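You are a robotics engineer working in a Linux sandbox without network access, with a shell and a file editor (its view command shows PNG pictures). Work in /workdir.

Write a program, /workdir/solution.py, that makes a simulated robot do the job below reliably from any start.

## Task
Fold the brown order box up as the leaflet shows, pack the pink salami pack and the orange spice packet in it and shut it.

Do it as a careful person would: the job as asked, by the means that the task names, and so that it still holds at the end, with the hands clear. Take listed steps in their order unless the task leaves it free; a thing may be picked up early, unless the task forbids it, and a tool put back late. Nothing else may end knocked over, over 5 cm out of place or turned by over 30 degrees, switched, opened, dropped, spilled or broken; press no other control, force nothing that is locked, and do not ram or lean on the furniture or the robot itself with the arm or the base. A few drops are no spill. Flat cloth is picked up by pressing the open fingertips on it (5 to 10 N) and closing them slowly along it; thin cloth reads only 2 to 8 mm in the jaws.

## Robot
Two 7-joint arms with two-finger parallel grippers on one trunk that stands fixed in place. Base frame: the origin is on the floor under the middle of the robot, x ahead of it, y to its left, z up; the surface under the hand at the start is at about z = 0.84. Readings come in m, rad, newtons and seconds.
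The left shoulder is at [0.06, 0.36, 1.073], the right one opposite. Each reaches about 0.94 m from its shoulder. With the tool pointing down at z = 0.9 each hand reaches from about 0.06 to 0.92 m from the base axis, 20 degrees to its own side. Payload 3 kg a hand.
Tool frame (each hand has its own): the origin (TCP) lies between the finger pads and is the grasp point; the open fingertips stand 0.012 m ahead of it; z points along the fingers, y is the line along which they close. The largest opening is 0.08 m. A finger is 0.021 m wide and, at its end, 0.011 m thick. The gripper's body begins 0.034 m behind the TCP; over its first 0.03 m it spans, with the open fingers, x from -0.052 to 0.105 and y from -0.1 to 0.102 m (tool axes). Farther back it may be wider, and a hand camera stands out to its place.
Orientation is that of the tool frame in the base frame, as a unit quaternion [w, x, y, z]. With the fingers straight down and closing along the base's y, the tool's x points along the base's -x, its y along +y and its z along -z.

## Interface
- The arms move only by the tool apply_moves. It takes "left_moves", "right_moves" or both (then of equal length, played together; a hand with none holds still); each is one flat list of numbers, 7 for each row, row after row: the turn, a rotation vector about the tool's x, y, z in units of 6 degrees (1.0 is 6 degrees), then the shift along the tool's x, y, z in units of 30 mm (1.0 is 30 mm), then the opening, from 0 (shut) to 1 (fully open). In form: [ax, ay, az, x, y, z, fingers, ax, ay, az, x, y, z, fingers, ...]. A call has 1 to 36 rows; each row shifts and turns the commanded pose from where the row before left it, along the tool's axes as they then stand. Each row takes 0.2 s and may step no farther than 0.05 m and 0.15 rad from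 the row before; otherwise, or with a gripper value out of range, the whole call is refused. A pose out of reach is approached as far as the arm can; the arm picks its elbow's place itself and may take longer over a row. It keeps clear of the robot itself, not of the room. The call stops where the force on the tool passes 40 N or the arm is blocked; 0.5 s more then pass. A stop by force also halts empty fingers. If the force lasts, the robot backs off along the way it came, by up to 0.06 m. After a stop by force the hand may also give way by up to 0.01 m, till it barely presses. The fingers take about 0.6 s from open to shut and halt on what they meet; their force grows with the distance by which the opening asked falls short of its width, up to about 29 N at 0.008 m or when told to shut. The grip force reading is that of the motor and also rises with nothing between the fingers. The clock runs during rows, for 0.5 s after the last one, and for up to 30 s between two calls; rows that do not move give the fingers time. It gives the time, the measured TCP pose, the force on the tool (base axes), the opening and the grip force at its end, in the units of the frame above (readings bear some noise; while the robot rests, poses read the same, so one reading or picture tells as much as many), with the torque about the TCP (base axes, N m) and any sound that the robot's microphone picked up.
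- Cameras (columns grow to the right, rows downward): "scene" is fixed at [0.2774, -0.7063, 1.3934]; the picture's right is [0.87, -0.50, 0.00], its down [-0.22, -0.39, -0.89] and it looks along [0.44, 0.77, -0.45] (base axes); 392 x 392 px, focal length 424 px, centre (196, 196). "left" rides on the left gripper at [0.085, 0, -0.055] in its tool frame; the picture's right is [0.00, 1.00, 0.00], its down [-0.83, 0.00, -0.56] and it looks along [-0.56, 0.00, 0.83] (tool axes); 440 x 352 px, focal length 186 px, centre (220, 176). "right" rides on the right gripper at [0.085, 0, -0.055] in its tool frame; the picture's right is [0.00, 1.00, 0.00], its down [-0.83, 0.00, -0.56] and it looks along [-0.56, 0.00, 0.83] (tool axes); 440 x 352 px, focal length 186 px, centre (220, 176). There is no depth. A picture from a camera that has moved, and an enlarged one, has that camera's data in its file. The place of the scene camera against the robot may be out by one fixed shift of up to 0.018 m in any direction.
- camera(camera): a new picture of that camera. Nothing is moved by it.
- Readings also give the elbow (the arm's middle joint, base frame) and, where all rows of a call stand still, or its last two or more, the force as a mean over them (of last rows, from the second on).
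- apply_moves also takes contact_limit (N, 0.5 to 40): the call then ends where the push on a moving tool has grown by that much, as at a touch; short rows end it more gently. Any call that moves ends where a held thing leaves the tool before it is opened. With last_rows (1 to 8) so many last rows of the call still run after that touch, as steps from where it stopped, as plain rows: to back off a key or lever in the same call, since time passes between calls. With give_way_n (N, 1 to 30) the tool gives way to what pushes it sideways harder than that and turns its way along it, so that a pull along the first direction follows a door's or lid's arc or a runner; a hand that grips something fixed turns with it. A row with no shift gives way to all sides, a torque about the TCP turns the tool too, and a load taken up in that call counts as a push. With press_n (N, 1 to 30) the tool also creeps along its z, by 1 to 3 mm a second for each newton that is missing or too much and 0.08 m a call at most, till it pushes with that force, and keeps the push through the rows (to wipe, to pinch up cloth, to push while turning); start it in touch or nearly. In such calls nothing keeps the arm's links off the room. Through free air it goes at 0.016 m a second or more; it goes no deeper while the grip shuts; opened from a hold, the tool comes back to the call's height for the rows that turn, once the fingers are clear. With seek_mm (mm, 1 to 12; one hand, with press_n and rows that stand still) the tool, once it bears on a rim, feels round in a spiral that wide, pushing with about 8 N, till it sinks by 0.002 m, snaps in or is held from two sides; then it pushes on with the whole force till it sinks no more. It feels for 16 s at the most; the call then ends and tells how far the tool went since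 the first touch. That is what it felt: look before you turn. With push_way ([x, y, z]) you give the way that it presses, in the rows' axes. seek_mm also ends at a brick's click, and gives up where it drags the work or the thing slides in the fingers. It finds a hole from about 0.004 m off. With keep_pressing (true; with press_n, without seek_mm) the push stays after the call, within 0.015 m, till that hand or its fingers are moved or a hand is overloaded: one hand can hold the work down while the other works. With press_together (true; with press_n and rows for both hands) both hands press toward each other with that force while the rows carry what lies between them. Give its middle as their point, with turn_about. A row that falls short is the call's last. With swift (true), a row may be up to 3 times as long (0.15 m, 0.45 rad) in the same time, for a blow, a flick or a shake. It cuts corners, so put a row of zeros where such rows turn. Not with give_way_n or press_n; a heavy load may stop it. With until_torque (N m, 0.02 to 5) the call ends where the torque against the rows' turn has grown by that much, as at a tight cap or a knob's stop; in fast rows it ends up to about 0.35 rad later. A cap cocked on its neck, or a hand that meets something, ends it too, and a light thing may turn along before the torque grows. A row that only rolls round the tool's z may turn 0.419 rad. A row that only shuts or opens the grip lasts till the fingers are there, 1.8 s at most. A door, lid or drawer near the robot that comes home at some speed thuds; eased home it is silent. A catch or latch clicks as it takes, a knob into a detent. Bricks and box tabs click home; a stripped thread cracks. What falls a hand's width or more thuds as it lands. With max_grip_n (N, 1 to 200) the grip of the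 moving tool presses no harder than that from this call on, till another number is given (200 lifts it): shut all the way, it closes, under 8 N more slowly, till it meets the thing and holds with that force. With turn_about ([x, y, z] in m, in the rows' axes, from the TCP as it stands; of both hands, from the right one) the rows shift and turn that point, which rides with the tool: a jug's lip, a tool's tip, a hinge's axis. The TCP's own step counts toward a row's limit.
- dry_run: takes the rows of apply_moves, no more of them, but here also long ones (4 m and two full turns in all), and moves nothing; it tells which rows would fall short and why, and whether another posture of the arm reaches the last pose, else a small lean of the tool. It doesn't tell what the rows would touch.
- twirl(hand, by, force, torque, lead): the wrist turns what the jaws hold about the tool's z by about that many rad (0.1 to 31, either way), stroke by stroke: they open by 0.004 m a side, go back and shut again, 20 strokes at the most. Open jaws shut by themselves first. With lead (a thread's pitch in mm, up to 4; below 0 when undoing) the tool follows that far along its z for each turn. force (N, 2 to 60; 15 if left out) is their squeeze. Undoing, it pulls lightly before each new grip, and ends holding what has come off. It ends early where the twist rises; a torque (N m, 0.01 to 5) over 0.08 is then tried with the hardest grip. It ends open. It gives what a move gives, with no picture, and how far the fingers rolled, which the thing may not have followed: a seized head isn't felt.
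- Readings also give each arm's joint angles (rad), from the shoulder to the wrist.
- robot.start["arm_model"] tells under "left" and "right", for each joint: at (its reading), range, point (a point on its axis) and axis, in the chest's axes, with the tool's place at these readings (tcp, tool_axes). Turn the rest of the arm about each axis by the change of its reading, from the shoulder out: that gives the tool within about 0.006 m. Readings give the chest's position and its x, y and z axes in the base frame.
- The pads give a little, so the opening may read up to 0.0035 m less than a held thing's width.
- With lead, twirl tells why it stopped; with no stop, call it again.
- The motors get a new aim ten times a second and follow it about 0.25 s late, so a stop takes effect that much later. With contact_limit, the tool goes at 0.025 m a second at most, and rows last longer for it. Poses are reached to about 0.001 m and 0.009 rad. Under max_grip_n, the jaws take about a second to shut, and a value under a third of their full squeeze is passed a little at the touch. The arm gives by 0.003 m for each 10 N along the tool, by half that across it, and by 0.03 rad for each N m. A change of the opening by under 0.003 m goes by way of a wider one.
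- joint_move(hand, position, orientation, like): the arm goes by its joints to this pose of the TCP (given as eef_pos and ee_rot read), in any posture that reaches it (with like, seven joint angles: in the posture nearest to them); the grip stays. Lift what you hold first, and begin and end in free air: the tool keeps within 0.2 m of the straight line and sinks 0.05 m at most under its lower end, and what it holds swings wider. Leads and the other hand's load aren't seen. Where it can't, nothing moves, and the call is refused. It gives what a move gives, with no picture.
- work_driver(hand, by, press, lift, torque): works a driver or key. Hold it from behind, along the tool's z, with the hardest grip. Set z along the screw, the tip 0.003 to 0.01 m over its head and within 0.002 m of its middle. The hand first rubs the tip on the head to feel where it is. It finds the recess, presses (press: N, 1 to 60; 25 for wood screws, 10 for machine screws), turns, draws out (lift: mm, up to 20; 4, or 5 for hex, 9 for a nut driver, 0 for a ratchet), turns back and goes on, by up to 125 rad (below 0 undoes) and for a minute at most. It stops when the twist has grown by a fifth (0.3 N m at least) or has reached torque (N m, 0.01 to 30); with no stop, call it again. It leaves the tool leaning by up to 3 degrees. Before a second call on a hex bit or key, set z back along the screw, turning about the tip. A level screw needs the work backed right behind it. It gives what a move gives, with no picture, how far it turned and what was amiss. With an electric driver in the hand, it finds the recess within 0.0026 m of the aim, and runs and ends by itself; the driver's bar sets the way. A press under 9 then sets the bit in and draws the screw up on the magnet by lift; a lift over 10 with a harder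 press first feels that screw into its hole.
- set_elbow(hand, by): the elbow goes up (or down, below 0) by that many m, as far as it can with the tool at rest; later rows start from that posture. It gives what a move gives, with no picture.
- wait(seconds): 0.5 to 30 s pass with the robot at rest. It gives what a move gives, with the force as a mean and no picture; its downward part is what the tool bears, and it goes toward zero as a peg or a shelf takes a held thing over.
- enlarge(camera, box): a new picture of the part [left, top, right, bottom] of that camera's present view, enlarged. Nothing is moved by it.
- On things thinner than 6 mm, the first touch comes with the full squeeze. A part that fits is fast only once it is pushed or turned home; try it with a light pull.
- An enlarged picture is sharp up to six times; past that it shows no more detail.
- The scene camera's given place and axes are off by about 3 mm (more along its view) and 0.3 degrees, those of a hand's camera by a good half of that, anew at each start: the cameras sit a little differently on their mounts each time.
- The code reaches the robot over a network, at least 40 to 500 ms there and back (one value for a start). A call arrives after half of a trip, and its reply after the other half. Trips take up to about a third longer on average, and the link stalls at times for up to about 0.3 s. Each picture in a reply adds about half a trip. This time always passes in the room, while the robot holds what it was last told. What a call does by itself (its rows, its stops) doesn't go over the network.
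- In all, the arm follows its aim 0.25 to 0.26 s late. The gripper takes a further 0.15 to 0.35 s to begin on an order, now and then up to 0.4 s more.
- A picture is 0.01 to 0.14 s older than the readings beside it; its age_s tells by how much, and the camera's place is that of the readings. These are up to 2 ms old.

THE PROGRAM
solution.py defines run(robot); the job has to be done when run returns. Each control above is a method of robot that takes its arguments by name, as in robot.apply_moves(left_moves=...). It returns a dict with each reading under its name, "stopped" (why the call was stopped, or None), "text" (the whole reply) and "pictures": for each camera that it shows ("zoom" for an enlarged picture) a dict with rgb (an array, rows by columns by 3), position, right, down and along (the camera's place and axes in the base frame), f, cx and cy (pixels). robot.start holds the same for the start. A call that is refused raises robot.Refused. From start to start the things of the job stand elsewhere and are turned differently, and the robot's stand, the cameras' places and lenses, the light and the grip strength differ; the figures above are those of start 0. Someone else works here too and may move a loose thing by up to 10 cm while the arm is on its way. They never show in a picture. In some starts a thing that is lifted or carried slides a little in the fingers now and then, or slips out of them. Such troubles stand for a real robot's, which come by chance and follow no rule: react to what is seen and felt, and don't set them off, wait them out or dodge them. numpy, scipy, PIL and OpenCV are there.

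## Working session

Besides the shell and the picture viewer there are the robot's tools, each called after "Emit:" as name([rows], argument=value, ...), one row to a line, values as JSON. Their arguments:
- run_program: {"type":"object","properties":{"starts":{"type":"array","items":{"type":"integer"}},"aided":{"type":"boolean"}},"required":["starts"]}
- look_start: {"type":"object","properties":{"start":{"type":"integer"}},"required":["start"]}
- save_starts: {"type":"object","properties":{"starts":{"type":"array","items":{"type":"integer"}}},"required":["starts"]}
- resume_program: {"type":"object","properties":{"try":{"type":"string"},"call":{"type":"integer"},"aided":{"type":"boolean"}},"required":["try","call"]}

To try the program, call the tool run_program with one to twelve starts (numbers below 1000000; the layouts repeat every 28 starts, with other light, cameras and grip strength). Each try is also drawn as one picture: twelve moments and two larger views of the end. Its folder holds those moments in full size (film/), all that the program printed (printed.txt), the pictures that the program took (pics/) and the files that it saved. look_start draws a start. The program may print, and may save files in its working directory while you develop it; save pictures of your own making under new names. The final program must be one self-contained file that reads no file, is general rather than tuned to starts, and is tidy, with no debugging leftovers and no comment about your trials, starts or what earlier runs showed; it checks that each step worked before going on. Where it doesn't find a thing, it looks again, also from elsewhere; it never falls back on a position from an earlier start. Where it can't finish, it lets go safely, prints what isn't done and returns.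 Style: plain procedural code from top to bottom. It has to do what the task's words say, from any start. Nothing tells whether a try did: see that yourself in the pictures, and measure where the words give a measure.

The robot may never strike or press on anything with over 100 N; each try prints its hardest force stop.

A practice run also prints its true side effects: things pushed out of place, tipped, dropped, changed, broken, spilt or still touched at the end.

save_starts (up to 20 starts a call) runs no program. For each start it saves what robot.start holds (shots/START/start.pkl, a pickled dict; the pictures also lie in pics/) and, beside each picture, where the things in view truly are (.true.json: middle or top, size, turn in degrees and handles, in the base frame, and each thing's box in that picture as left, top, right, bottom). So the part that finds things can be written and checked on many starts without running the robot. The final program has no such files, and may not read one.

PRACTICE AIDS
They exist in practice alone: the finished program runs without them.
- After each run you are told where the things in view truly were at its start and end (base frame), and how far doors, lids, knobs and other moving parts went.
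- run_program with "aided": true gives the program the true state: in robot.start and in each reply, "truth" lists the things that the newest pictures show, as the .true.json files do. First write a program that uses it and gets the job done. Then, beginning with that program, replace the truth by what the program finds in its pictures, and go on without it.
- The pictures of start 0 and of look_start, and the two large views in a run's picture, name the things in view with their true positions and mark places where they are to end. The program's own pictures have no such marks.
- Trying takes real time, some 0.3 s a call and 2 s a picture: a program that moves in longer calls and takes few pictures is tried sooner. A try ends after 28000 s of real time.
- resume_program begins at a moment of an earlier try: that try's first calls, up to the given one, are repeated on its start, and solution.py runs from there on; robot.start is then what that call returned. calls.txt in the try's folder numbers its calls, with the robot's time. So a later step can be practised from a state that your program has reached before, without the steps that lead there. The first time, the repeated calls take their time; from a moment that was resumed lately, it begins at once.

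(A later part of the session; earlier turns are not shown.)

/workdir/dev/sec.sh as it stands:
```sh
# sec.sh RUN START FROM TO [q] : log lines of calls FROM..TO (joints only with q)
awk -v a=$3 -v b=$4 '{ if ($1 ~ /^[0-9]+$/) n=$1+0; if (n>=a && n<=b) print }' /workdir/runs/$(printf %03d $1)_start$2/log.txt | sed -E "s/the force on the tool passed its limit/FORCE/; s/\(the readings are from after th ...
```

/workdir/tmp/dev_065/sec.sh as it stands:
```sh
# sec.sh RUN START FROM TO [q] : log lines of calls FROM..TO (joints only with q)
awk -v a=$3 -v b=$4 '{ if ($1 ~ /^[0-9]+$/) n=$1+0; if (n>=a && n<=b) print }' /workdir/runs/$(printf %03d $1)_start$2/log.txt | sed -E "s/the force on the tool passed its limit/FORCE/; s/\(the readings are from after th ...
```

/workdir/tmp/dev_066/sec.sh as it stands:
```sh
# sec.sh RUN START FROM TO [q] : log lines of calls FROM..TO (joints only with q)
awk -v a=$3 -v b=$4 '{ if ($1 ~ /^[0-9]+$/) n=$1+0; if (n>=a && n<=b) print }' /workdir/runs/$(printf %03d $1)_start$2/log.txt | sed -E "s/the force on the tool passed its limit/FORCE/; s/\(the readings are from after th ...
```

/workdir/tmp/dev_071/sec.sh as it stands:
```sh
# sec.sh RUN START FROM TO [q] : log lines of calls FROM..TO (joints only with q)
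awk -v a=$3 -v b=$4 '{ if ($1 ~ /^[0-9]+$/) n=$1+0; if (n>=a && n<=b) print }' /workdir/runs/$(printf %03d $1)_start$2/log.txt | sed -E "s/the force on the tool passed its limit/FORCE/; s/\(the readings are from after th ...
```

Emit:
run_program(starts=[1,29,57,85], aided=true)

```text
start 1: the program ran to its end; ended at 335 s after 157 calls; force stops 0; side effects: none; picture: runs/075_start1/film.png
truly, at the start (base frame, m): brown order box middle [0.251, 0.674, 0.841], turned -41.0 degrees; pink salami pack middle [0.594, 0.234, 0.853], turned -36.0 degrees; brown order box inside top [0.253, 0.677, 0.843], turned -41.0 degrees; orange spice packet middle [0.65, 0.294, 0.852], turned -45.0 degrees; brown order box right inner wall middle [0.391, 0.552, 0.841], turned to -0.0 degrees (shut 90.0, open 0.0); brown order box right wall top middle [0.366, 0.574, 0.841], turned to -0.0 degrees (shut 90.0, open 0.0); brown order box right outer wall middle [0.341, 0.596, 0.841], turned to -0.0 degrees (shut 90.0, open 0.0); brown order box right front ear middle [0.281, 0.548, 0.841], turned to -0.0 degrees (shut 90.0, open 0.0); brown order box right back ear middle [0.379, 0.662, 0.841], turned to 0.0 degrees (shut 90.0, open 0.0); small steel tray middle [0.619, 0.264, 0.846], turned -40.0 degrees; brown order box right lid wing middle [0.425, 0.724, 0.841], turned to 0.0 degrees (shut 90.0, open 0.0); order box leaflet middle [0.737, 0.503, 0.973], turned -45.0 degrees; brown order box front wall middle [0.201, 0.616, 0.841], turned to 0.0 degrees (shut 90.0, open 0.0); brown order box back wall middle [0.301, 0.732, 0.841], turned to -0.0 degrees (shut 90.0, open 0.0); brown order box lid middle [0.35, 0.789, 0.841], turned to -0.0 degrees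 (shut 90.0, open 0.0)
truly, at the end (base frame, m): brown order box middle [0.342, 0.468, 0.853], turned -6.0 degrees; pink salami pack middle [0.594, 0.234, 0.853], turned -36.0 degrees; brown order box inside top [0.342, 0.472, 0.854], turned -6.0 degrees; orange spice packet middle [0.65, 0.294, 0.852], turned -45.0 degrees; brown order box left lid wing middle [0.259, 0.628, 0.842], turned to -0.1 degrees (shut 90.0, open 0.0); brown order box front wall middle [0.334, 0.394, 0.873], turned to 0.1 degrees (shut 90.0, open 0.0); brown order box right front ear middle [0.439, 0.384, 0.872], turned to 0.1 degrees (shut 90.0, open 0.0); brown order box tuck flap middle [0.366, 0.689, 0.842], turned to -1.4 degrees (shut 90.0, open 0.0); brown order box lid middle [0.358, 0.618, 0.842], turned to 0.4 degrees (shut 90.0, open 0.0); brown order box left back ear middle [0.245, 0.553, 0.842], turned to 0.0 degrees (shut 90.0, open 0.0); brown order box left front ear middle [0.23, 0.406, 0.872], turned to 0.0 degrees (shut 90.0, open 0.0); brown order box back wall middle [0.35, 0.543, 0.842], turned to 14.5 degrees (shut 90.0, open 0.0); brown order box right outer wall middle [0.46, 0.455, 0.853], turned to 0.0 degrees (shut 90.0, open 0.0); brown order box left outer wall middle [0.224, 0.481, 0.853], turned to 0.0 degrees (shut 90.0, open 0.0); brown order box right wall top middle [0.494, 0.451, 0.853], turned to 0.0 degrees (shut 90.0, open 0.0); brown order box left wall top middle [0.19, 0.484, 0.853], turned to -0.0 degrees (shut 90.0, open 0.0)
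truly, parts that move: brown order box right inner wall turns from 90 (shut) to 0 (open) degrees: -0 at the start, -0 to -0 on the way, -0 at the end; brown order box right wall top turns from 90 (shut) to 0 (open) degrees: -0 at the start, -0 to -0 on the way, 0 at the end; brown order box right outer wall turns from 90 (shut) to 0 (open) degrees: -0 at the start, -0 to 0.1 on the way, 0 at the end; brown order box right front ear turns from 90 (shut) to 0 (open) degrees: -0 at the start, -0 to 0.1 on the way, 0.1 at the end; brown order box right back ear turns from 90 (shut) to 0 (open) degrees: 0 at the start, 0 to 0 on the way, 0 at the end; brown order box right lid wing turns from 90 (shut) to 0 (open) degrees: 0 at the start, 0 to 0 on the way, 0 at the end; brown order box front wall turns from 90 (shut) to 0 (open) degrees: 0 at the start, 0 to 0.1 on the way, 0.1 at the end; brown order box back wall turns from 90 (shut) to 0 (open) degrees: -0 at the start, -0 to 41.3 on the way, 14.5 at the end
raise_back_wall: the right hand cannot reach its place
raise_back_wall: the right hand cannot reach its place
raise_back_wall: the right hand cannot reach its place
Not done: raise back wall, fold front wall, build right side, open lid wide, build left side, prepare right wing, prepare left wing, prepare tuck, pack salami, pack spice, bring lid over, shut lid

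start 29: the program ran to its end; ended at 327 s after 158 calls; force stops 0; side effects: none; picture: runs/075_start29/film.png
truly, at the start (base frame, m): brown order box middle [0.251, 0.674, 0.841], turned -41.0 degrees; pink salami pack middle [0.594, 0.234, 0.853], turned -36.0 degrees; brown order box inside top [0.253, 0.677, 0.843], turned -41.0 degrees; orange spice packet middle [0.65, 0.294, 0.852], turned -45.0 degrees; brown order box right front ear middle [0.281, 0.548, 0.841], turned to -0.0 degrees (shut 90.0, open 0.0); brown order box right inner wall middle [0.391, 0.552, 0.841], turned to -0.0 degrees (shut 90.0, open 0.0); brown order box right wall top middle [0.366, 0.574, 0.841], turned to -0.0 degrees (shut 90.0, open 0.0); brown order box right outer wall middle [0.341, 0.596, 0.841], turned to -0.0 degrees (shut 90.0, open 0.0); small steel tray middle [0.619, 0.264, 0.846], turned -40.0 degrees; brown order box front wall middle [0.201, 0.616, 0.841], turned to 0.0 degrees (shut 90.0, open 0.0); brown order box right back ear middle [0.379, 0.662, 0.841], turned to 0.0 degrees (shut 90.0, open 0.0); brown order box back wall middle [0.301, 0.732, 0.841], turned to -0.0 degrees (shut 90.0, open 0.0); brown order box right lid wing middle [0.425, 0.724, 0.841], turned to 0.0 degrees (shut 90.0, open 0.0)
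truly, at the end (base frame, m): brown order box middle [0.339, 0.468, 0.855], turned -7.0 degrees; pink salami pack middle [0.594, 0.234, 0.853], turned -36.0 degrees; brown order box inside top [0.34, 0.473, 0.856], turned -7.0 degrees; orange spice packet middle [0.65, 0.294, 0.852], turned -45.0 degrees; brown order box right front ear middle [0.435, 0.384, 0.877], turned to 0.0 degrees (shut 90.0, open 0.0); brown order box left lid wing middle [0.259, 0.629, 0.844], turned to 1.4 degrees (shut 90.0, open 0.0); brown order box front wall middle [0.33, 0.396, 0.878], turned to 0.1 degrees (shut 90.0, open 0.0); brown order box tuck flap middle [0.366, 0.689, 0.843], turned to -5.2 degrees (shut 90.0, open 0.0); brown order box lid middle [0.357, 0.618, 0.844], turned to 0.5 degrees (shut 90.0, open 0.0); brown order box left back ear middle [0.244, 0.554, 0.842], turned to 0.0 degrees (shut 90.0, open 0.0); brown order box left front ear middle [0.226, 0.41, 0.877], turned to 0.0 degrees (shut 90.0, open 0.0); brown order box back wall middle [0.348, 0.543, 0.842], turned to 17.9 degrees (shut 90.0, open 0.0); brown order box right outer wall middle [0.457, 0.454, 0.855], turned to -0.0 degrees (shut 90.0, open 0.0); brown order box right wall top middle [0.491, 0.45, 0.855], turned to 0.0 degrees (shut 90.0, open 0.0); brown order box left outer wall middle [0.221, 0.483, 0.855], turned to 0.0 degrees (shut 90.0, open 0.0); brown order box left wall top middle [0.187, 0.487, 0.855], turned to -0.0 degrees (shut 90.0, open 0.0)
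truly, parts that move: brown order box right front ear turns from 90 (shut) to 0 (open) degrees: -0 at the start, -0 to -0 on the way, 0 at the end; brown order box right inner wall turns from 90 (shut) to 0 (open) degrees: -0 at the start, -0 to -0 on the way, 0 at the end; brown order box right wall top turns from 90 (shut) to 0 (open) degrees: -0 at the start, -0 to -0 on the way, 0 at the end; brown order box right outer wall turns from 90 (shut) to 0 (open) degrees: -0 at the start, -0 to -0 on the way, -0 at the end; brown order box front wall turns from 90 (shut) to 0 (open) degrees: 0 at the start, 0 to 0.1 on the way, 0.1 at the end; brown order box right back ear turns from 90 (shut) to 0 (open) degrees: 0 at the start, 0 to 0 on the way, 0 at the end; brown order box back wall turns from 90 (shut) to 0 (open) degrees: -0 at the start, -0 to 48.9 on the way, 17.9 at the end; brown order box right lid wing turns from 90 (shut) to 0 (open) degrees: 0 at the start, 0 to 0 on the way, 0 at the end
raise_back_wall: the right hand cannot reach its place
raise_back_wall: the right hand cannot reach its place
raise_back_wall: the right hand cannot reach its place
Not done: raise back wall, fold front wall, build right side, open lid wide, build left side, prepare right wing, prepare left wing, prepare tuck, pack salami, pack spice, bring lid over, shut lid

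start 57: the program ran to its end; ended at 250 s after 131 calls; force stops 1, the hardest at 45 N; side effects: none; picture: runs/075_start57/film.png
truly, at the start (base frame, m): brown order box middle [0.251, 0.674, 0.841], turned -41.0 degrees; pink salami pack middle [0.594, 0.234, 0.853], turned -36.0 degrees; brown order box inside top [0.253, 0.677, 0.843], turned -41.0 degrees; orange spice packet middle [0.65, 0.293, 0.852], turned -45.0 degrees; brown order box right inner wall middle [0.391, 0.552, 0.841], turned to -0.0 degrees (shut 90.0, open 0.0); brown order box right wall top middle [0.366, 0.574, 0.841], turned to -0.0 degrees (shut 90.0, open 0.0); small steel tray middle [0.619, 0.264, 0.846], turned -40.0 degrees; brown order box right outer wall middle [0.341, 0.596, 0.841], turned to -0.0 degrees (shut 90.0, open 0.0); order box leaflet middle [0.737, 0.503, 0.973], turned -45.0 degrees; brown order box right back ear middle [0.38, 0.662, 0.841], turned to 0.0 degrees (shut 90.0, open 0.0); brown order box right front ear middle [0.281, 0.548, 0.841], turned to -0.0 degrees (shut 90.0, open 0.0); brown order box right lid wing middle [0.425, 0.724, 0.841], turned to 0.0 degrees (shut 90.0, open 0.0); brown order box back wall middle [0.301, 0.732, 0.841], turned to -0.0 degrees (shut 90.0, open 0.0); brown order box front wall middle [0.201, 0.616, 0.841], turned to 0.0 degrees (shut 90.0, open 0.0)
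truly, at the end (base frame, m): brown order box middle [0.344, 0.468, 0.842], turned -8.0 degrees; pink salami pack middle [0.594, 0.234, 0.853], turned -36.0 degrees; brown order box inside top [0.345, 0.472, 0.843], turned -8.0 degrees; orange spice packet middle [0.65, 0.293, 0.852], turned -45.0 degrees; brown order box left lid wing middle [0.269, 0.633, 0.842], turned to 1.2 degrees (shut 90.0, open 0.0); brown order box front wall middle [0.333, 0.392, 0.842], turned to 0.1 degrees (shut 90.0, open 0.0); brown order box left front ear middle [0.229, 0.409, 0.842], turned to 0.0 degrees (shut 90.0, open 0.0); brown order box left back ear middle [0.251, 0.558, 0.842], turned to 0.0 degrees (shut 90.0, open 0.0); brown order box tuck flap middle [0.377, 0.69, 0.842], turned to 0.0 degrees (shut 90.0, open 0.0); brown order box lid middle [0.367, 0.619, 0.842], turned to -0.0 degrees (shut 90.0, open 0.0); brown order box left outer wall middle [0.226, 0.486, 0.842], turned to 0.1 degrees (shut 90.0, open 0.0); brown order box right front ear middle [0.437, 0.378, 0.842], turned to 0.0 degrees (shut 90.0, open 0.0); brown order box back wall middle [0.356, 0.544, 0.842], turned to -0.0 degrees (shut 90.0, open 0.0); brown order box left wall top middle [0.193, 0.491, 0.842], turned to -0.0 degrees (shut 90.0, open 0.0); brown order box right outer wall middle [0.462, 0.451, 0.842], turned to 0.0 degrees (shut 90.0, open 0.0); brown order box left inner wall middle [0.16, 0.496, 0.842], turned to -0.0 degrees (shut 90.0, open 0.0)
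truly, parts that move: brown order box right inner wall turns from 90 (shut) to 0 (open) degrees: -0 at the start, -0 to -0 on the way, 0 at the end; brown order box right wall top turns from 90 (shut) to 0 (open) degrees: -0 at the start, -0 to -0 on the way, -0 at the end; brown order box right outer wall turns from 90 (shut) to 0 (open) degrees: -0 at the start, -0 to 0.1 on the way, 0 at the end; brown order box right back ear turns from 90 (shut) to 0 (open) degrees: 0 at the start, 0 to 0 on the way, 0 at the end; brown order box right front ear turns from 90 (shut) to 0 (open) degrees: -0 at the start, -0 to -0 on the way, 0 at the end; brown order box right lid wing turns from 90 (shut) to 0 (open) degrees: 0 at the start, 0 to 0 on the way, 0 at the end; brown order box back wall turns from 90 (shut) to 0 (open) degrees: -0 at the start, -0 to 0.4 on the way, -0 at the end; brown order box front wall turns from 90 (shut) to 0 (open) degrees: 0 at the start, 0 to 0.1 on the way, 0.1 at the end
raise_back_wall: the left hand was stopped: stopped in row 5 (right hand): the arm was blocked (forearm on the other arm); the commanded pose is now the measured one
while letting go: the left hand was stopped: stopped in row 6 (left hand): the arm was blocked (upper arm on the other arm); the commanded pose is now the measured one
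while letting go: the right hand cannot reach its place
raise_back_wall: the left hand cannot reach its place
while letting go: the right hand cannot reach its place
raise_back_wall: the left hand cannot reach its place
while letting go: the right hand cannot reach its place
Not done: raise back wall, fold front wall, build right side, open lid wide, build left side, prepare right wing, prepare left wing, prepare tuck, pack salami, pack spice, bring lid over, shut lid

start 85: the program ran to its end; ended at 326 s after 168 calls; force stops 1, the hardest at 40 N; side effects: none; picture: runs/075_start85/film.png
truly, at the start (base frame, m): brown order box middle [0.251, 0.674, 0.841], turned -41.0 degrees; pink salami pack middle [0.594, 0.234, 0.853], turned -36.0 degrees; brown order box inside top [0.253, 0.677, 0.843], turned -41.0 degrees; orange spice packet middle [0.65, 0.293, 0.852], turned -45.0 degrees; brown order box right inner wall middle [0.391, 0.552, 0.841], turned to -0.0 degrees (shut 90.0, open 0.0); brown order box right wall top middle [0.366, 0.574, 0.841], turned to -0.0 degrees (shut 90.0, open 0.0); brown order box right outer wall middle [0.341, 0.596, 0.841], turned to -0.0 degrees (shut 90.0, open 0.0); brown order box right front ear middle [0.281, 0.548, 0.841], turned to -0.0 degrees (shut 90.0, open 0.0); brown order box right back ear middle [0.38, 0.662, 0.841], turned to 0.0 degrees (shut 90.0, open 0.0); small steel tray middle [0.619, 0.264, 0.846], turned -40.0 degrees; brown order box right lid wing middle [0.425, 0.724, 0.841], turned to 0.0 degrees (shut 90.0, open 0.0); brown order box front wall middle [0.201, 0.616, 0.841], turned to 0.0 degrees (shut 90.0, open 0.0); brown order box back wall middle [0.301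, 0.732, 0.841], turned to -0.0 degrees (shut 90.0, open 0.0); brown order box lid middle [0.35, 0.789, 0.841], turned to -0.0 degrees (shut 90.0, open 0.0); order box leaflet middle [0.737, 0.503, 0.973], turned -45.0 degrees; brown order box tuck flap middle [0.397, 0.843, 0.841], turned to -0.0 degrees (shut 90.0, open 0.0)
truly, at the end (base frame, m): brown order box middle [0.343, 0.461, 0.848], turned -4.0 degrees; pink salami pack middle [0.594, 0.234, 0.853], turned -36.0 degrees; brown order box inside top [0.343, 0.466, 0.849], turned -4.0 degrees; orange spice packet middle [0.65, 0.293, 0.852], turned -45.0 degrees; brown order box left lid wing middle [0.255, 0.62, 0.843], turned to 1.2 degrees (shut 90.0, open 0.0); brown order box front wall middle [0.337, 0.386, 0.858], turned to 0.2 degrees (shut 90.0, open 0.0); brown order box right front ear middle [0.442, 0.379, 0.857], turned to 0.0 degrees (shut 90.0, open 0.0); brown order box tuck flap middle [0.36, 0.684, 0.842], turned to 0.1 degrees (shut 90.0, open 0.0); brown order box lid middle [0.354, 0.613, 0.842], turned to -1.0 degrees (shut 90.0, open 0.0); brown order box left back ear middle [0.244, 0.544, 0.842], turned to 0.0 degrees (shut 90.0, open 0.0); brown order box back wall middle [0.349, 0.538, 0.842], turned to 8.0 degrees (shut 90.0, open 0.0); brown order box left front ear middle [0.232, 0.395, 0.857], turned to 0.0 degrees (shut 90.0, open 0.0); brown order box right outer wall middle [0.461, 0.452, 0.848], turned to 0.0 degrees (shut 90.0, open 0.0); brown order box left outer wall middle [0.224, 0.47, 0.848], turned to 0.0 degrees (shut 90.0, open 0.0); brown order box right wall top middle [0.495, 0.45, 0.848], turned to 0.0 degrees (shut 90.0, open 0.0); brown order box right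 lid wing middle [0.453, 0.605, 0.842], turned to 0.1 degrees (shut 90.0, open 0.0)
truly, parts that move: brown order box right inner wall turns from 90 (shut) to 0 (open) degrees: -0 at the start, -0 to -0 on the way, 0 at the end; brown order box right wall top turns from 90 (shut) to 0 (open) degrees: -0 at the start, -0 to -0 on the way, 0 at the end; brown order box right outer wall turns from 90 (shut) to 0 (open) degrees: -0 at the start, -0 to -0 on the way, 0 at the end; brown order box right front ear turns from 90 (shut) to 0 (open) degrees: -0 at the start, -0 to -0 on the way, 0 at the end; brown order box right back ear turns from 90 (shut) to 0 (open) degrees: 0 at the start, 0 to 0 on the way, 0 at the end; brown order box right lid wing turns from 90 (shut) to 0 (open) degrees: 0 at the start, 0 to 0.1 on the way, 0.1 at the end; brown order box front wall turns from 90 (shut) to 0 (open) degrees: 0 at the start, 0 to 0.2 on the way, 0.2 at the end; brown order box back wall turns from 90 (shut) to 0 (open) degrees: -0 at the start, -0 to 32.6 on the way, 8 at the end
raise_back_wall: the right hand cannot reach its place
raise_back_wall: the right hand cannot reach its place
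raise_back_wall: the right hand cannot reach its place
Not done: raise back wall, fold front wall, build right side, open lid wide, build left side, prepare right wing, prepare left wing, prepare tuck, pack salami, pack spice, bring lid over, shut lid
```

```bash
cd /workdir; sh dev/sec.sh 75 1 0 135 q | grep -v "push_blank\|sink_to" | cut -c1-230
```

```text
== survey call 0 t=0 real 0s
 3 go_near:574 R 940,-769,287.4 F0,1,-1 w80.1 q0.2,-0.6,-0.5,2.4,-0.3,1.3,-0.2 | 
 4 go_near:574 L -47,9,315.7 F-0,-0,0 w80.0 q-0.6,-0.6,-0.5,2.4,-0.3,1.4,-0.9 | 
 FIT1 l 248,672,-40.9  m0.07 || err -3.0,-2.1,0.1 
 7 feel_counter_top:647 L -30,-3,16.8 F0,-1,1 w4.5 q-0.4,-0.1,-0.7,2.8,-0.2,0.4,-1.0 | 
 8 feel_counter_top:648 L -30,-3,2.8 F0,-0,2 w4.4 q-0.4,-0.1,-0.7,2.8,-0.1,0.4,-1.0 | 
 9 feel_counter_top:648 L -30,-3,2.8 F0,-2,6 w4.4 q-0.4,-0.1,-0.7,2.8,-0.1,0.4,-1.0 | 
 10 feel_counter_top:650 L -29,-4,100.6 F0,0,-1 w4.5 q-0.5,-0.4,-0.6,2.8,-0.4,0.7,-0.8 | 
 11 feel_counter_edge:658 L 352,-241,13.0 F0,-1,1 w4.5 q1.3,-0.5,-1.2,2.9,-0.9,0.6,1.6 | 
 12 feel_counter_edge:659 L 353,-242,-7.8 F-1,0,1 w4.5 q1.4,-0.3,-1.3,2.9,-0.8,0.4,1.5 | 
 13 feel_counter_edge:660 L 365,-181,-8.5 F-0,-1,0 w4.4 q1.5,-0.3,-1.5,2.8,-0.7,0.4,1.3 | 
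 14 feel_counter_edge:661 L 365,-181,-8.7 F-2,-5,1 w4.4 q1.6,-0.3,-1.5,2.8,-0.7,0.4,1.3 | 
 15 feel_counter_edge:663 L 362,-202,191.1 F0,-0,-0 w4.5 q1.1,-0.9,-0.8,2.7,-0.6,1.2,1.4 | 
 16 go_near:574 L 235,9,288.8 F-0,0,0 w80.1 q1.0,-1.1,-1.0,2.3,-0.8,1.7,0.3 | 
 17 swing_to:512 L 236,9,288.7 F-0,0,-0 w80.1 q-0.4,-0.5,-0.0,2.4,-0.0,1.2,-0.4 | 
 18 feel_counter_edge:658 R 448,-275,14.8 F0,-0,0 w3.8 q0.8,0.5,0.2,1.9,-0.1,0.7,0.7 | 
 19 feel_counter_edge:659 R 448,-278,-10.0 F-1,1,1 w3.8 q0.8,0.6,0.2,1.9,-0.1,0.7,0.7 | 
 20 feel_counter_edge:660 R 488,-192,-8.7 F0,-3,1 w4.0 q0.8,0.8,0.1,1.5,-0.1,0.9,0.6 | 
 21 feel_counter_edge:661 R 488,-192,-8.7 F0,-6,2 w3.8 q0.8,0.8,0.1,1.5,-0.1,0.9,0.6 | 
 22 feel_counter_edge:663 R 481,-211,191.5 F1,0,-1 w4.1 q0.8,0.5,0.2,1.5,-0.1,1.2,0.6 | 
 23 go_near:574 R 520,-162,273.7 F1,0,-1 w79.8 q0.7,0.6,0.2,1.2,-0.1,1.3,0.2 | 
 24 swing_to:512 R 520,-162,273.6 F-0,0,-0 w79.8 q0.8,0.5,0.1,1.2,-0.1,1.3,0.1 | 
 26 go_near:574 R 729,-547,290.4 F0,1,-1 w79.8 q0.6,-0.5,-0.2,2.4,-0.1,1.3,-0.3 | 
  scene {'height': 839.8, 'bearing': 43.8, 'salami pack': [591.3, 232.6], 'spice packet': [645.4, 290.8], 'edge': 504.7, 'tray': [627.3, -239.5], 'leaflet': [779.6, 88.7]} mount [0.0, 0.0, 0.0, 0.0, 0.0, 0.0, 0
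== lay_blank_ready call 26 t=61.6 real 58s
 27 go_near:574 L -6,-14,316.8 F-0,1,0 w80.1 q-0.7,-0.7,-0.2,2.5,-0.2,1.4,-0.1 | 
 28 swing_to:512 L -6,-13,315.4 F1,1,-0 w80.1 q-1.0,-0.7,-0.0,2.5,-0.0,1.3,-0.3 | 
 FIT2 l 250,671,-41.1  m0.13 || err -1.0,-2.9,-0.1 
 35 go_near:574 L -13,-10,314.8 F-0,1,-1 w80.1 q-0.9,-0.7,0.0,2.5,0.0,1.3,-0.1 | 
 36 swing_to:512 L -15,-11,315.5 F0,-0,1 w80.1 q-0.8,-0.7,0.0,2.5,0.0,1.3,-0.1 | 
 FIT3 l 316,620,-34.2  m0.14 || err -0.9,-3.2,-0.2 
 43 go_near:574 L -41,1,314.5 F0,-0,1 w79.9 q-0.7,-1.0,0.1,2.6,0.1,1.5,0.1 | 
 44 swing_to:512 L -41,2,315.6 F-0,-1,1 w79.9 q-0.5,-0.9,0.0,2.6,-0.0,1.5,0.2 | 
 FIT4 l 332,483,-9.3  m0.15 || err -0.9,-3.4,-0.3 
 51 go_near:574 L -40,5,315.0 F-0,-0,-1 w79.7 q-0.5,-1.0,0.0,2.6,0.0,1.5,0.3 | 
 FIT5 l 340,462,-5.7  m0.15 || err -0.4,-3.8,-0.7 
== calibrate call 53 t=135.0 real 187s
 54 go_near:574 L -151,254,285.3 F1,-0,-1 w79.7 q-0.6,-0.6,-0.5,2.4,-0.3,1.3,-0.2 | 
 55 go_near:574 R -25,-111,288.3 F1,-0,1 w79.8 q1.1,0.5,0.2,1.3,-0.1,1.1,-0.1 | 
 56 swing_to:512 R -25,-111,288.1 F-0,-1,0 w79.8 q1.0,0.5,0.3,1.3,-0.1,1.1,-0.1 | 
 58 go_near:574 R 38,-145,286.2 F-1,-0,-1 w79.8 q0.8,0.6,0.4,1.2,-0.0,1.3,-0.9 | 
 59 swing_to:512 R 39,-144,286.8 F1,0,1 w79.8 q0.9,0.5,0.3,1.2,0.1,1.3,-1.0 | 
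 61 go_near:574 R 39,-179,287.3 F0,-1,-0 w79.8 q0.8,0.6,0.4,1.1,0.1,1.5,-1.7 | 
 62 swing_to:512 R 39,-179,287.3 F-1,-0,-1 w79.8 q0.9,0.6,0.2,1.1,0.2,1.5,-1.7 | 
 64 go_near:574 R 165,-670,288.1 F-1,1,-1 w79.8 q0.5,-0.5,-0.1,2.4,-0.1,1.2,-0.4 | 
 65 go_near:574 L 5,-10,270.6 F-1,0,-0 w79.7 q-0.6,-0.9,0.3,2.7,0.1,1.3,1.1 | 
 67 go_near:574 L -52,21,269.9 F0,-0,0 w79.7 q-0.3,-1.1,-0.2,2.8,-0.1,1.3,0.0 | 
 69 go_near:574 L -48,86,269.6 F1,0,1 w79.7 q-0.0,-1.0,-0.5,2.6,-0.4,1.4,-1.0 | 
 71 go_near:574 L -161,91,349.9 F-0,-0,-1 w79.7 q-0.2,-1.3,-0.6,2.6,-0.3,1.6,-1.0 | 
  scene {'height': 839.8, 'bearing': 43.8, 'salami pack': [591.3, 232.6], 'spice packet': [645.4, 290.8], 'edge': 504.7, 'tray': [627.3, -239.5], 'leaflet': [779.6, 88.7]} mount [3.01, -1.09, 5.66, -0.1, -0.21,
== raise_back_wall call 71 t=166.7 real 216s
 72 go_near:574 R 77,-145,228.3 F1,-0,1 w5.1 q0.9,0.6,0.2,1.2,-0.1,1.2,-0.3 | 
 73 swing_to:512 R 77,-144,228.3 F0,-1,1 w5.1 q1.0,0.6,0.1,1.3,0.0,1.1,-0.4 | 
 74 swing_to:512 R 61,-20,150.2 F-0,-0,2 w5.1 q0.7,1.3,1.2,0.8,-1.0,1.1,-0.1 | 
 75 hold_base:861 R -30,10,20.9 F0,1,-0 w5.1 q0.9,1.4,1.0,0.8,-1.1,0.9,0.1 | 
 76 bear_down:536 R -30,11,7.1 F-1,-5,14 w5.1 q0.9,1.4,1.0,0.8,-1.1,0.8,0.1 | 
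 77 bear_down:536 R -30,11,7.1 F-2,-6,24 w5.1 q0.9,1.4,1.0,0.8,-1.1,0.8,0.1 | 
 78 go_near:574 L -160,93,347.3 F0,-0,0 w79.7 q-0.2,-1.3,-0.6,2.5,-0.3,1.6,-1.0 | 
 FIT6 l 340,467,-5.8  m0.29 || err -0.9,-0.6,0.2 
 81 lift_lid_end:884 L -108,202,7.7 F1,0,-1 w4.8 q0.1,-0.1,-1.2,2.8,-0.3,0.4,-0.6 | 
 82 lift_lid_end:885 L -107,204,2.0 F0,-1,1 w4.8 q0.1,-0.1,-1.2,2.8,-0.2,0.4,-0.7 | 
 83 lift_lid_end:885 L -108,204,0.9 F-0,-0,0 w4.8 q0.1,-0.1,-1.2,2.8,-0.1,0.4,-0.7 | 
 84 lift_edge:867 L -105,195,0.8 F-2,3,-0 w3.9 q0.1,-0.1,-1.2,2.8,-0.2,0.4,-0.6 | 
 85 lift_edge:867 L -105,195,0.8 F-3,7,-0 w3.9 q0.1,-0.1,-1.2,2.8,-0.2,0.4,-0.6 | 
 86 lift_edge:870 L -105,191,33.9 F-1,7,0 w3.7 q-0.1,-0.3,-1.0,2.8,-0.5,0.5,-0.4 | 
 87 lift_edge:870 L -104,160,92.2 F-1,4,1 w4.2 q-0.3,-0.6,-0.8,2.9,-0.6,0.8,-0.3 | 
 88 lift_lid_end:888 L -114,219,78.2 F-0,-0,-1 w5.0 q-0.2,-0.4,-1.0,2.7,-0.5,0.7,-0.5 | 
 89 ease_off:542 R -29,9,7.3 F0,1,10 w5.1 q0.9,1.4,1.0,0.8,-1.1,0.8,0.1 | 
 90 fold_back_wall:912 R -31,8,26.0 F1,-1,1 w5.1 q0.9,1.4,1.0,0.8,-1.1,0.9,0.1 | 
 91 hold_base:861 R 34,6,30.7 F-0,-0,0 w5.1 q1.0,1.5,1.0,0.5,-0.9,1.0,-0.2 |  !! ['right OOR: row 4 (row 4: the arm is stretched; short by 0.009 m and 0.0 rad)']
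PRINT raise_back_wall: the right hand cannot reach its place
 92 ease_off:542 L -114,220,77.2 F-0,0,-0 w5.0 q-0.2,-0.4,-1.0,2.7,-0.5,0.7,-0.5 | 
 93 let_go:1581 L -114,220,77.2 F0,0,-0 w20.8 q-0.2,-0.4,-1.0,2.7,-0.5,0.7,-0.5 | 
 94 let_go:1585 L -115,220,209.7 F0,-1,0 w20.8 q-0.3,-0.7,-0.7,2.6,-0.5,1.1,-0.4 | 
 95 ease_off:542 R 34,6,30.7 F0,-0,-0 w5.1 q1.0,1.5,1.0,0.5,-0.9,1.0,-0.2 | 
 96 let_go:1581 R 34,6,30.8 F0,-0,0 w21.0 q1.0,1.5,1.0,0.5,-0.9,1.0,-0.2 | 
 97 let_go:1585 R 52,-190,209.6 F-1,-0,0 w21.0 q-0.0,0.8,1.3,1.8,-0.9,0.8,0.1 | 
 98 go_near:574 L -160,92,348.4 F1,0,0 w80.1 q-0.2,-1.3,-0.6,2.5,-0.3,1.6,-1.0 | 
 100 go_near:574 R 46,-230,347.9 F-1,-0,0 w79.9 q0.3,1.0,1.5,1.0,-0.7,1.9,-1.6 | 
 101 swing_to:512 R 48,-229,349.0 F1,1,-0 w79.9 q0.7,0.6,0.4,1.0,0.1,1.8,-1.9 | 
 FIT7 lr 339,464,-5.9  m0.09 || err -1.8,-1.9,0.1 BW-8
 104 go_near:574 R 79,-139,229.9 F0,-0,1 w4.0 q1.0,0.6,0.1,1.2,0.0,1.2,-0.4 | 
 105 swing_to:512 R 79,-139,229.6 F-1,1,0 w4.0 q1.0,0.6,0.1,1.2,0.0,1.1,-0.4 | 
 106 swing_to:512 R 60,-20,149.7 F-0,1,-0 w4.0 q0.7,1.2,1.1,0.8,-1.0,1.1,-0.0 | 
 107 hold_base:861 R -30,8,20.1 F0,1,0 w4.0 q0.8,1.4,1.1,0.8,-1.1,0.9,0.1 | 
 108 bear_down:536 R -29,8,7.2 F-1,-5,15 w4.0 q0.8,1.4,1.0,0.8,-1.1,0.9,0.1 | 
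 109 go_near:574 L -162,92,347.3 F0,0,0 w80.1 q-0.2,-1.3,-0.6,2.6,-0.3,1.6,-1.0 | 
 FIT8 l 343,465,-6.0  m0.29 || err 1.9,-1.4,-0.0 BW-8
 112 lift_lid_end:884 L -110,206,6.4 F1,1,1 w3.2 q0.2,-0.1,-1.2,2.8,-0.2,0.4,-0.6 | 
 113 lift_lid_end:885 L -108,204,2.8 F-3,7,0 w2.3 q0.2,-0.1,-1.2,2.8,-0.2,0.4,-0.6 | 
 114 lift_lid_end:885 L -108,205,1.5 F-4,5,0 w2.3 q0.2,-0.1,-1.3,2.8,-0.2,0.4,-0.7 | 
 115 lift_lid_end:885 L -108,204,0.6 F-4,7,1 w2.2 q0.2,-0.1,-1.3,2.8,-0.1,0.4,-0.7 | 
 116 lift_edge:867 L -107,204,0.6 F-4,7,1 w2.2 q0.2,-0.1,-1.3,2.8,-0.1,0.4,-0.7 | 
 117 lift_edge:870 L -106,198,32.8 F-0,2,-0 w2.5 q-0.0,-0.3,-1.1,2.8,-0.5,0.5,-0.4 | 
 118 lift_edge:870 L -102,156,87.4 F-0,1,-0 w3.3 q-0.2,-0.6,-0.8,2.9,-0.6,0.8,-0.3 | 
 119 lift_lid_end:888 L -114,220,76.6 F-0,-1,-0 w3.3 q-0.1,-0.4,-1.0,2.7,-0.5,0.7,-0.5 | 
 120 ease_off:542 R -32,7,7.4 F2,2,10 w4.0 q0.8,1.4,1.0,0.8,-1.1,0.8,0.1 | 
 121 fold_back_wall:912 R -33,7,24.9 F1,-1,-0 w4.0 q0.8,1.4,1.0,0.8,-1.1,0.9,0.1 | 
 122 hold_base:861 R 31,7,29.9 F1,0,0 w4.0 q0.9,1.5,1.1,0.5,-1.0,1.0,-0.1 |  !! ['right OOR: row 4 (row 4: the arm is stretched; short by 0.009 m and 0.0 rad)']
PRINT raise_back_wall: the right hand cannot reach its place
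 123 ease_off:542 L -115,220,77.4 F-0,0,-0 w3.3 q-0.1,-0.4,-1.0,2.7,-0.5,0.7,-0.5 | 
 124 let_go:1581 L -115,219,77.3 F-0,-0,-0 w19.2 q-0.1,-0.4,-1.0,2.7,-0.5,0.7,-0.5 | 
 125 let_go:1585 L -114,219,209.2 F0,-1,0 w19.2 q-0.2,-0.7,-0.7,2.6,-0.5,1.1,-0.4 | 
 126 ease_off:542 R 31,8,30.1 F0,-0,-0 w4.0 q0.9,1.5,1.1,0.5,-1.0,1.0,-0.1 | 
 127 let_go:1581 R 31,8,30.1 F0,-0,-0 w19.9 q0.9,1.5,1.1,0.5,-1.0,1.0,-0.1 | 
 128 let_go:1585 R 50,-191,210.5 F1,-0,-0 w19.9 q0.0,0.7,1.3,1.8,-0.8,0.8,0.1 | 
 129 go_near:574 L -162,91,347.0 F1,0,0 w80.1 q-0.2,-1.3,-0.6,2.6,-0.3,1.6,-1.0 | 
 131 go_near:574 R 48,-228,349.4 F0,0,0 w79.4 q0.4,1.0,1.5,0.9,-0.6,1.9,-1.6 | 
 FIT9 lr 340,465,-6.3  m0.09 || err -1.4,-0.9,-0.3 BW-8
 134 go_near:574 R 80,-141,229.9 F1,0,0 w3.4 q0.4,0.9,1.2,1.2,-0.8,1.3,-0.0 | 
 135 swing_to:512 R 60,-20,149.5 F1,-1,-1 w3.4 q0.7,1.3,1.2,0.8,-1.0,1.1,-0.0 | 
```

```bash
cd /workdir; for s in 29 57 85; do echo "### $s"; grep -E "scene|!!|hold_base|^==" runs/075_start$s/log.txt | cut -c1-260 | head -16; done; sh dev/sec.sh 75 57 92 110 q
```

```text
### 29
== survey call 0 t=0 real 0s
  scene {'height': 839.8, 'bearing': 43.6, 'salami pack': [591.2, 235.3], 'spice packet': [642.1, 289.9], 'edge': 505.3, 'tray': [627.5, -235.6], 'leaflet': [777.1, 91.5]} mount [0.0, 0.0, 0.0, 0.0, 0.0, 0.0, 0.0, 0.0, 0.0, 0.0, 0.0, 0.0] blur 0.00
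== lay_blank_ready call 26 t=59.8 real 59s
== calibrate call 53 t=132.4 real 191s
  scene {'height': 839.8, 'bearing': 43.6, 'salami pack': [591.2, 235.3], 'spice packet': [642.1, 289.9], 'edge': 505.3, 'tray': [627.5, -235.6], 'leaflet': [777.1, 91.5]} mount [2.69, -0.49, -0.34, 0.07, -0.19, -0.17, 0.39, 0.18, 3.68, 0.11, -0.09, 0.18] blur
== raise_back_wall call 71 t=164.9 real 222s
 75 hold_base:861 R -29,6,19.7 F-0,-0,-0 w3.4 q0.8,1.4,1.0,0.8,-1.1,0.9,0.1 | 
 91 hold_base:861 R 42,5,32.5 F-0,-0,1 w3.4 q0.9,1.5,1.0,0.5,-0.9,1.0,-0.2 |  !! ['right OOR: row 5 (row 5: the arm is stretched; short by 0.018 m and 0.0 rad)']
 105 hold_base:861 R -30,8,19.8 F-0,1,0 w3.9 q0.8,1.4,1.0,0.8,-1.1,0.9,0.1 | 
 121 hold_base:861 R 52,5,35.2 F-0,0,0 w3.9 q0.9,1.5,1.0,0.4,-0.9,1.0,-0.2 |  !! ['right OOR: row 5 (row 5: the arm is stretched; short by 0.009 m and 0.0 rad)']
 137 hold_base:861 R -30,8,20.0 F0,-0,0 w5.1 q0.9,1.4,1.0,0.8,-1.1,0.9,0.1 | 
 152 hold_base:861 R 41,5,30.9 F-0,-1,-0 w5.1 q1.0,1.5,1.0,0.4,-0.9,1.0,-0.2 |  !! ['right OOR: row 5 (row 5: the arm is stretched; short by 0.019 m and 0.0 rad)']
== end call 158 t=326.8 real 418s
### 57
== survey call 0 t=0 real 0s
 5 go_near:574 L -574,-119,334.5 F0,-0,0 w80.3 q1.8,-0.3,-1.3,1.8,-0.3,1.4,0.5 |  !! ['left OOR: row 2 (row 2: the arm would meet the other arm; short by 0.018 m and 0.0 rad)', 'stopped in row 3 (right hand): the force on the tool passed its limit at 45 N (the
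 6 go_near:574 L -603,-117,337.2 F35,-11,7 w80.3 q1.9,-0.3,-1.4,1.8,-0.2,1.4,0.6 |  !! ['left OOR: row 3 (row 3: the arm would meet the other arm; short by 0.018 m and 0.0 rad)']
  scene {'height': 840.1, 'bearing': 43.7, 'salami pack': [593.5, 231.3], 'spice packet': [647.8, 289.3], 'edge': 505.2, 'tray': [628.5, -240.6], 'leaflet': [777.6, 87.8]} mount [0.0, 0.0, 0.0, 0.0, 0.0, 0.0, 0.0, 0.0, 0.0, 0.0, 0.0, 0.0] blur 0.00
== lay_blank_ready call 36 t=76.6 real 81s
== calibrate call 78 t=172.2 real 232s
  scene {'height': 840.1, 'bearing': 43.7, 'salami pack': [593.5, 231.3], 'spice packet': [647.8, 289.3], 'edge': 505.2, 'tray': [628.5, -240.6], 'leaflet': [777.6, 87.8]} mount [1.76, -0.67, 1.4, -0.07, -0.16, -0.09, -1.61, 1.14, -3.27, 0.16, -0.08, -0.08] bl
== raise_back_wall call 96 t=199.0 real 258s
 100 hold_base:861 R -31,8,20.8 F-0,-0,0 w4.3 q0.9,1.4,1.0,0.7,-1.1,0.9,0.1 | 
 111 lift_edge:870 L -105,193,17.2 F-1,-1,-0 w5.0 q1.0,0.2,-1.9,2.8,0.4,0.5,-1.1 |  !! ['the left upper arm leant on something, up to 43 N', 'hardest press of base, trunk or arm so far: 33 N', 'stopped in row 5 (right hand): the arm was blocked (forearm on the
 112 ease_off:542 L -105,193,17.3 F0,0,-0 w5.0 q1.0,0.2,-1.9,2.8,0.4,0.5,-1.1 |  !! ['the left upper arm leant on something, up to 28 N', 'hardest press of base, trunk or arm so far: 33 N']
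 113 let_go:1581 L -104,193,17.3 F0,0,-0 w20.6 q1.0,0.2,-1.9,2.8,0.4,0.5,-1.1 |  !! ['the left upper arm leant on something, up to 20 N', 'hardest press of base, trunk or arm so far: 33 N']
 114 let_go:1585 L -105,191,83.2 F-0,-0,0 w20.6 q1.0,0.8,-1.9,2.7,0.9,1.0,-1.5 |  !! ['the left upper arm leant on something, up to 36 N', 'hardest press of base, trunk or arm so far: 35 N', 'stopped in row 6 (left hand): the arm was blocked (upper arm on the 
 115 ease_off:542 R -29,8,7.5 F0,-0,1 w4.3 q0.9,1.4,1.0,0.7,-1.1,0.9,0.1 |  !! ['hardest press of base, trunk or arm so far: 35 N']
 116 let_go:1581 R -29,8,7.5 F-0,-0,0 w20.4 q0.9,1.4,1.0,0.7,-1.1,0.9,0.1 |  !! ['hardest press of base, trunk or arm so far: 35 N']
 117 let_go:1585 R -20,-76,106.2 F1,0,0 w20.4 q0.5,1.1,1.1,1.4,-1.1,0.8,0.3 |  !! ['right OOR: row 8 (row 8: the arm would meet the other arm; short by 0.011 m and 0.0 rad)', 'hardest press of base, trunk or arm so far: 35 N']
### 85
== survey call 0 t=0 real 0s
  scene {'height': 839.9, 'bearing': 43.8, 'salami pack': [591.1, 232.5], 'spice packet': [643.5, 289.9], 'edge': 504.8, 'tray': [626.4, -238.4], 'leaflet': [777.2, 88.6]} mount [0.0, 0.0, 0.0, 0.0, 0.0, 0.0, 0.0, 0.0, 0.0, 0.0, 0.0, 0.0] blur 0.00
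== lay_blank_ready call 27 t=58.5 real 57s
== calibrate call 54 t=132.9 real 193s
  scene {'height': 839.9, 'bearing': 43.8, 'salami pack': [591.1, 232.5], 'spice packet': [643.5, 289.9], 'edge': 504.8, 'tray': [626.4, -238.4], 'leaflet': [777.2, 88.6]} mount [2.77, -0.57, 3.48, 0.07, -0.11, -0.23, -0.63, 2.3, 2.59, 0.24, -0.16, 0.32] blur 
== raise_back_wall call 74 t=166.3 real 225s
 78 hold_base:861 R -29,10,20.1 F0,-0,-0 w4.8 q0.8,1.4,1.1,0.8,-1.1,0.9,0.1 | 
 95 hold_base:861 R 41,6,32.8 F1,-1,-1 w4.8 q0.9,1.5,1.0,0.4,-1.0,1.0,-0.2 |  !! ['right OOR: row 5 (row 5: the arm is stretched; short by 0.019 m and 0.0 rad)']
 111 hold_base:861 R -28,8,20.8 F-1,0,0 w3.4 q0.8,1.4,1.1,0.9,-1.1,0.9,0.1 | 
 128 hold_base:861 R 40,7,32.7 F-0,0,-0 w3.4 q0.9,1.5,0.9,0.5,-0.8,1.0,-0.2 |  !! ['right OOR: row 5 (row 5: the arm is stretched; short by 0.018 m and 0.0 rad)']
 144 hold_base:861 R -30,9,20.8 F0,-1,0 w3.8 q0.8,1.4,1.1,0.9,-1.1,0.9,0.1 | 
 159 ease_off:542 R -31,10,7.6 F0,0,1 w3.7 q0.8,1.4,1.0,0.8,-1.1,0.8,0.1 |  !! ['stopped in row 1 (right hand): the force on the tool passed its limit at 40 N (the readings are from after the stop); the commanded pose is now the measured one']
 162 hold_base:861 R 35,9,32.8 F1,0,0 w3.6 q0.9,1.5,1.0,0.5,-1.0,1.0,-0.2 |  !! ['right OOR: row 4 (row 4: the arm is stretched; short by 0.006 m and 0.0 rad)']
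== end call 168 t=325.5 real 409s
 92 go_near:574 L -51,18,269.1 F-0,0,1 w80.0 q-0.3,-1.0,-0.2,2.8,-0.2,1.3,0.1 | 
 94 go_near:574 L -51,83,269.3 F1,-0,1 w80.0 q0.0,-1.0,-0.6,2.6,-0.4,1.4,-1.0 | 
 96 go_near:574 L -164,82,348.2 F1,-0,1 w80.0 q-0.2,-1.3,-0.6,2.5,-0.3,1.6,-1.0 | 
  scene {'height': 840.1, 'bearing': 43.7, 'salami pack': [593.5, 231.3], 'spice packet': [647.8, 289.3], 'edge': 505.2, 'tray': [628.5, -240.6], 'leaflet': [777.6, 87.8]} mount [1.76, -0.67, 1.4, -0.07, -0.16,
== raise_back_wall call 96 t=199.0 real 258s
 97 go_near:574 R 87,-139,232.5 F0,0,1 w4.3 q0.9,0.6,0.2,1.2,-0.1,1.1,-0.3 | 
 98 swing_to:512 R 87,-140,231.8 F0,-0,-0 w4.3 q1.0,0.6,0.1,1.2,-0.0,1.1,-0.3 | 
 99 swing_to:512 R 60,-20,149.3 F0,-1,-0 w4.3 q0.7,1.2,1.1,0.8,-1.0,1.0,0.0 | 
 100 hold_base:861 R -31,8,20.8 F-0,-0,0 w4.3 q0.9,1.4,1.0,0.7,-1.1,0.9,0.1 | 
 101 bear_down:536 R -31,10,6.7 F-1,-4,14 w4.3 q0.9,1.5,1.0,0.7,-1.1,0.9,0.1 | 
 102 bear_down:536 R -31,10,6.7 F-2,-4,24 w4.3 q0.9,1.5,1.0,0.7,-1.1,0.9,0.1 | 
 103 go_near:574 L -165,84,348.5 F1,-0,-0 w80.0 q-0.2,-1.3,-0.6,2.5,-0.3,1.6,-1.0 | 
 FIT8 l 340,471,-9.0  m0.30 || err 0.5,0.9,0.0 
 106 lift_lid_end:884 L -109,204,6.4 F0,0,0 w5.1 q0.4,-0.1,-1.4,2.8,-0.1,0.4,-0.7 | 
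 107 lift_lid_end:885 L -108,204,3.1 F-0,-1,-0 w5.1 q0.4,0.0,-1.5,2.8,-0.0,0.4,-0.8 | 
 108 lift_lid_end:885 L -109,204,0.6 F-0,-0,0 w5.1 q0.4,0.1,-1.4,2.8,0.2,0.4,-1.0 | 
 109 lift_edge:867 L -105,194,2.1 F-1,3,0 w2.9 q0.7,0.1,-1.7,2.8,0.2,0.4,-1.0 | 
 110 lift_edge:867 L -105,194,2.1 F-2,7,0 w2.9 q0.7,0.1,-1.7,2.8,0.2,0.4,-1.0 | 
```

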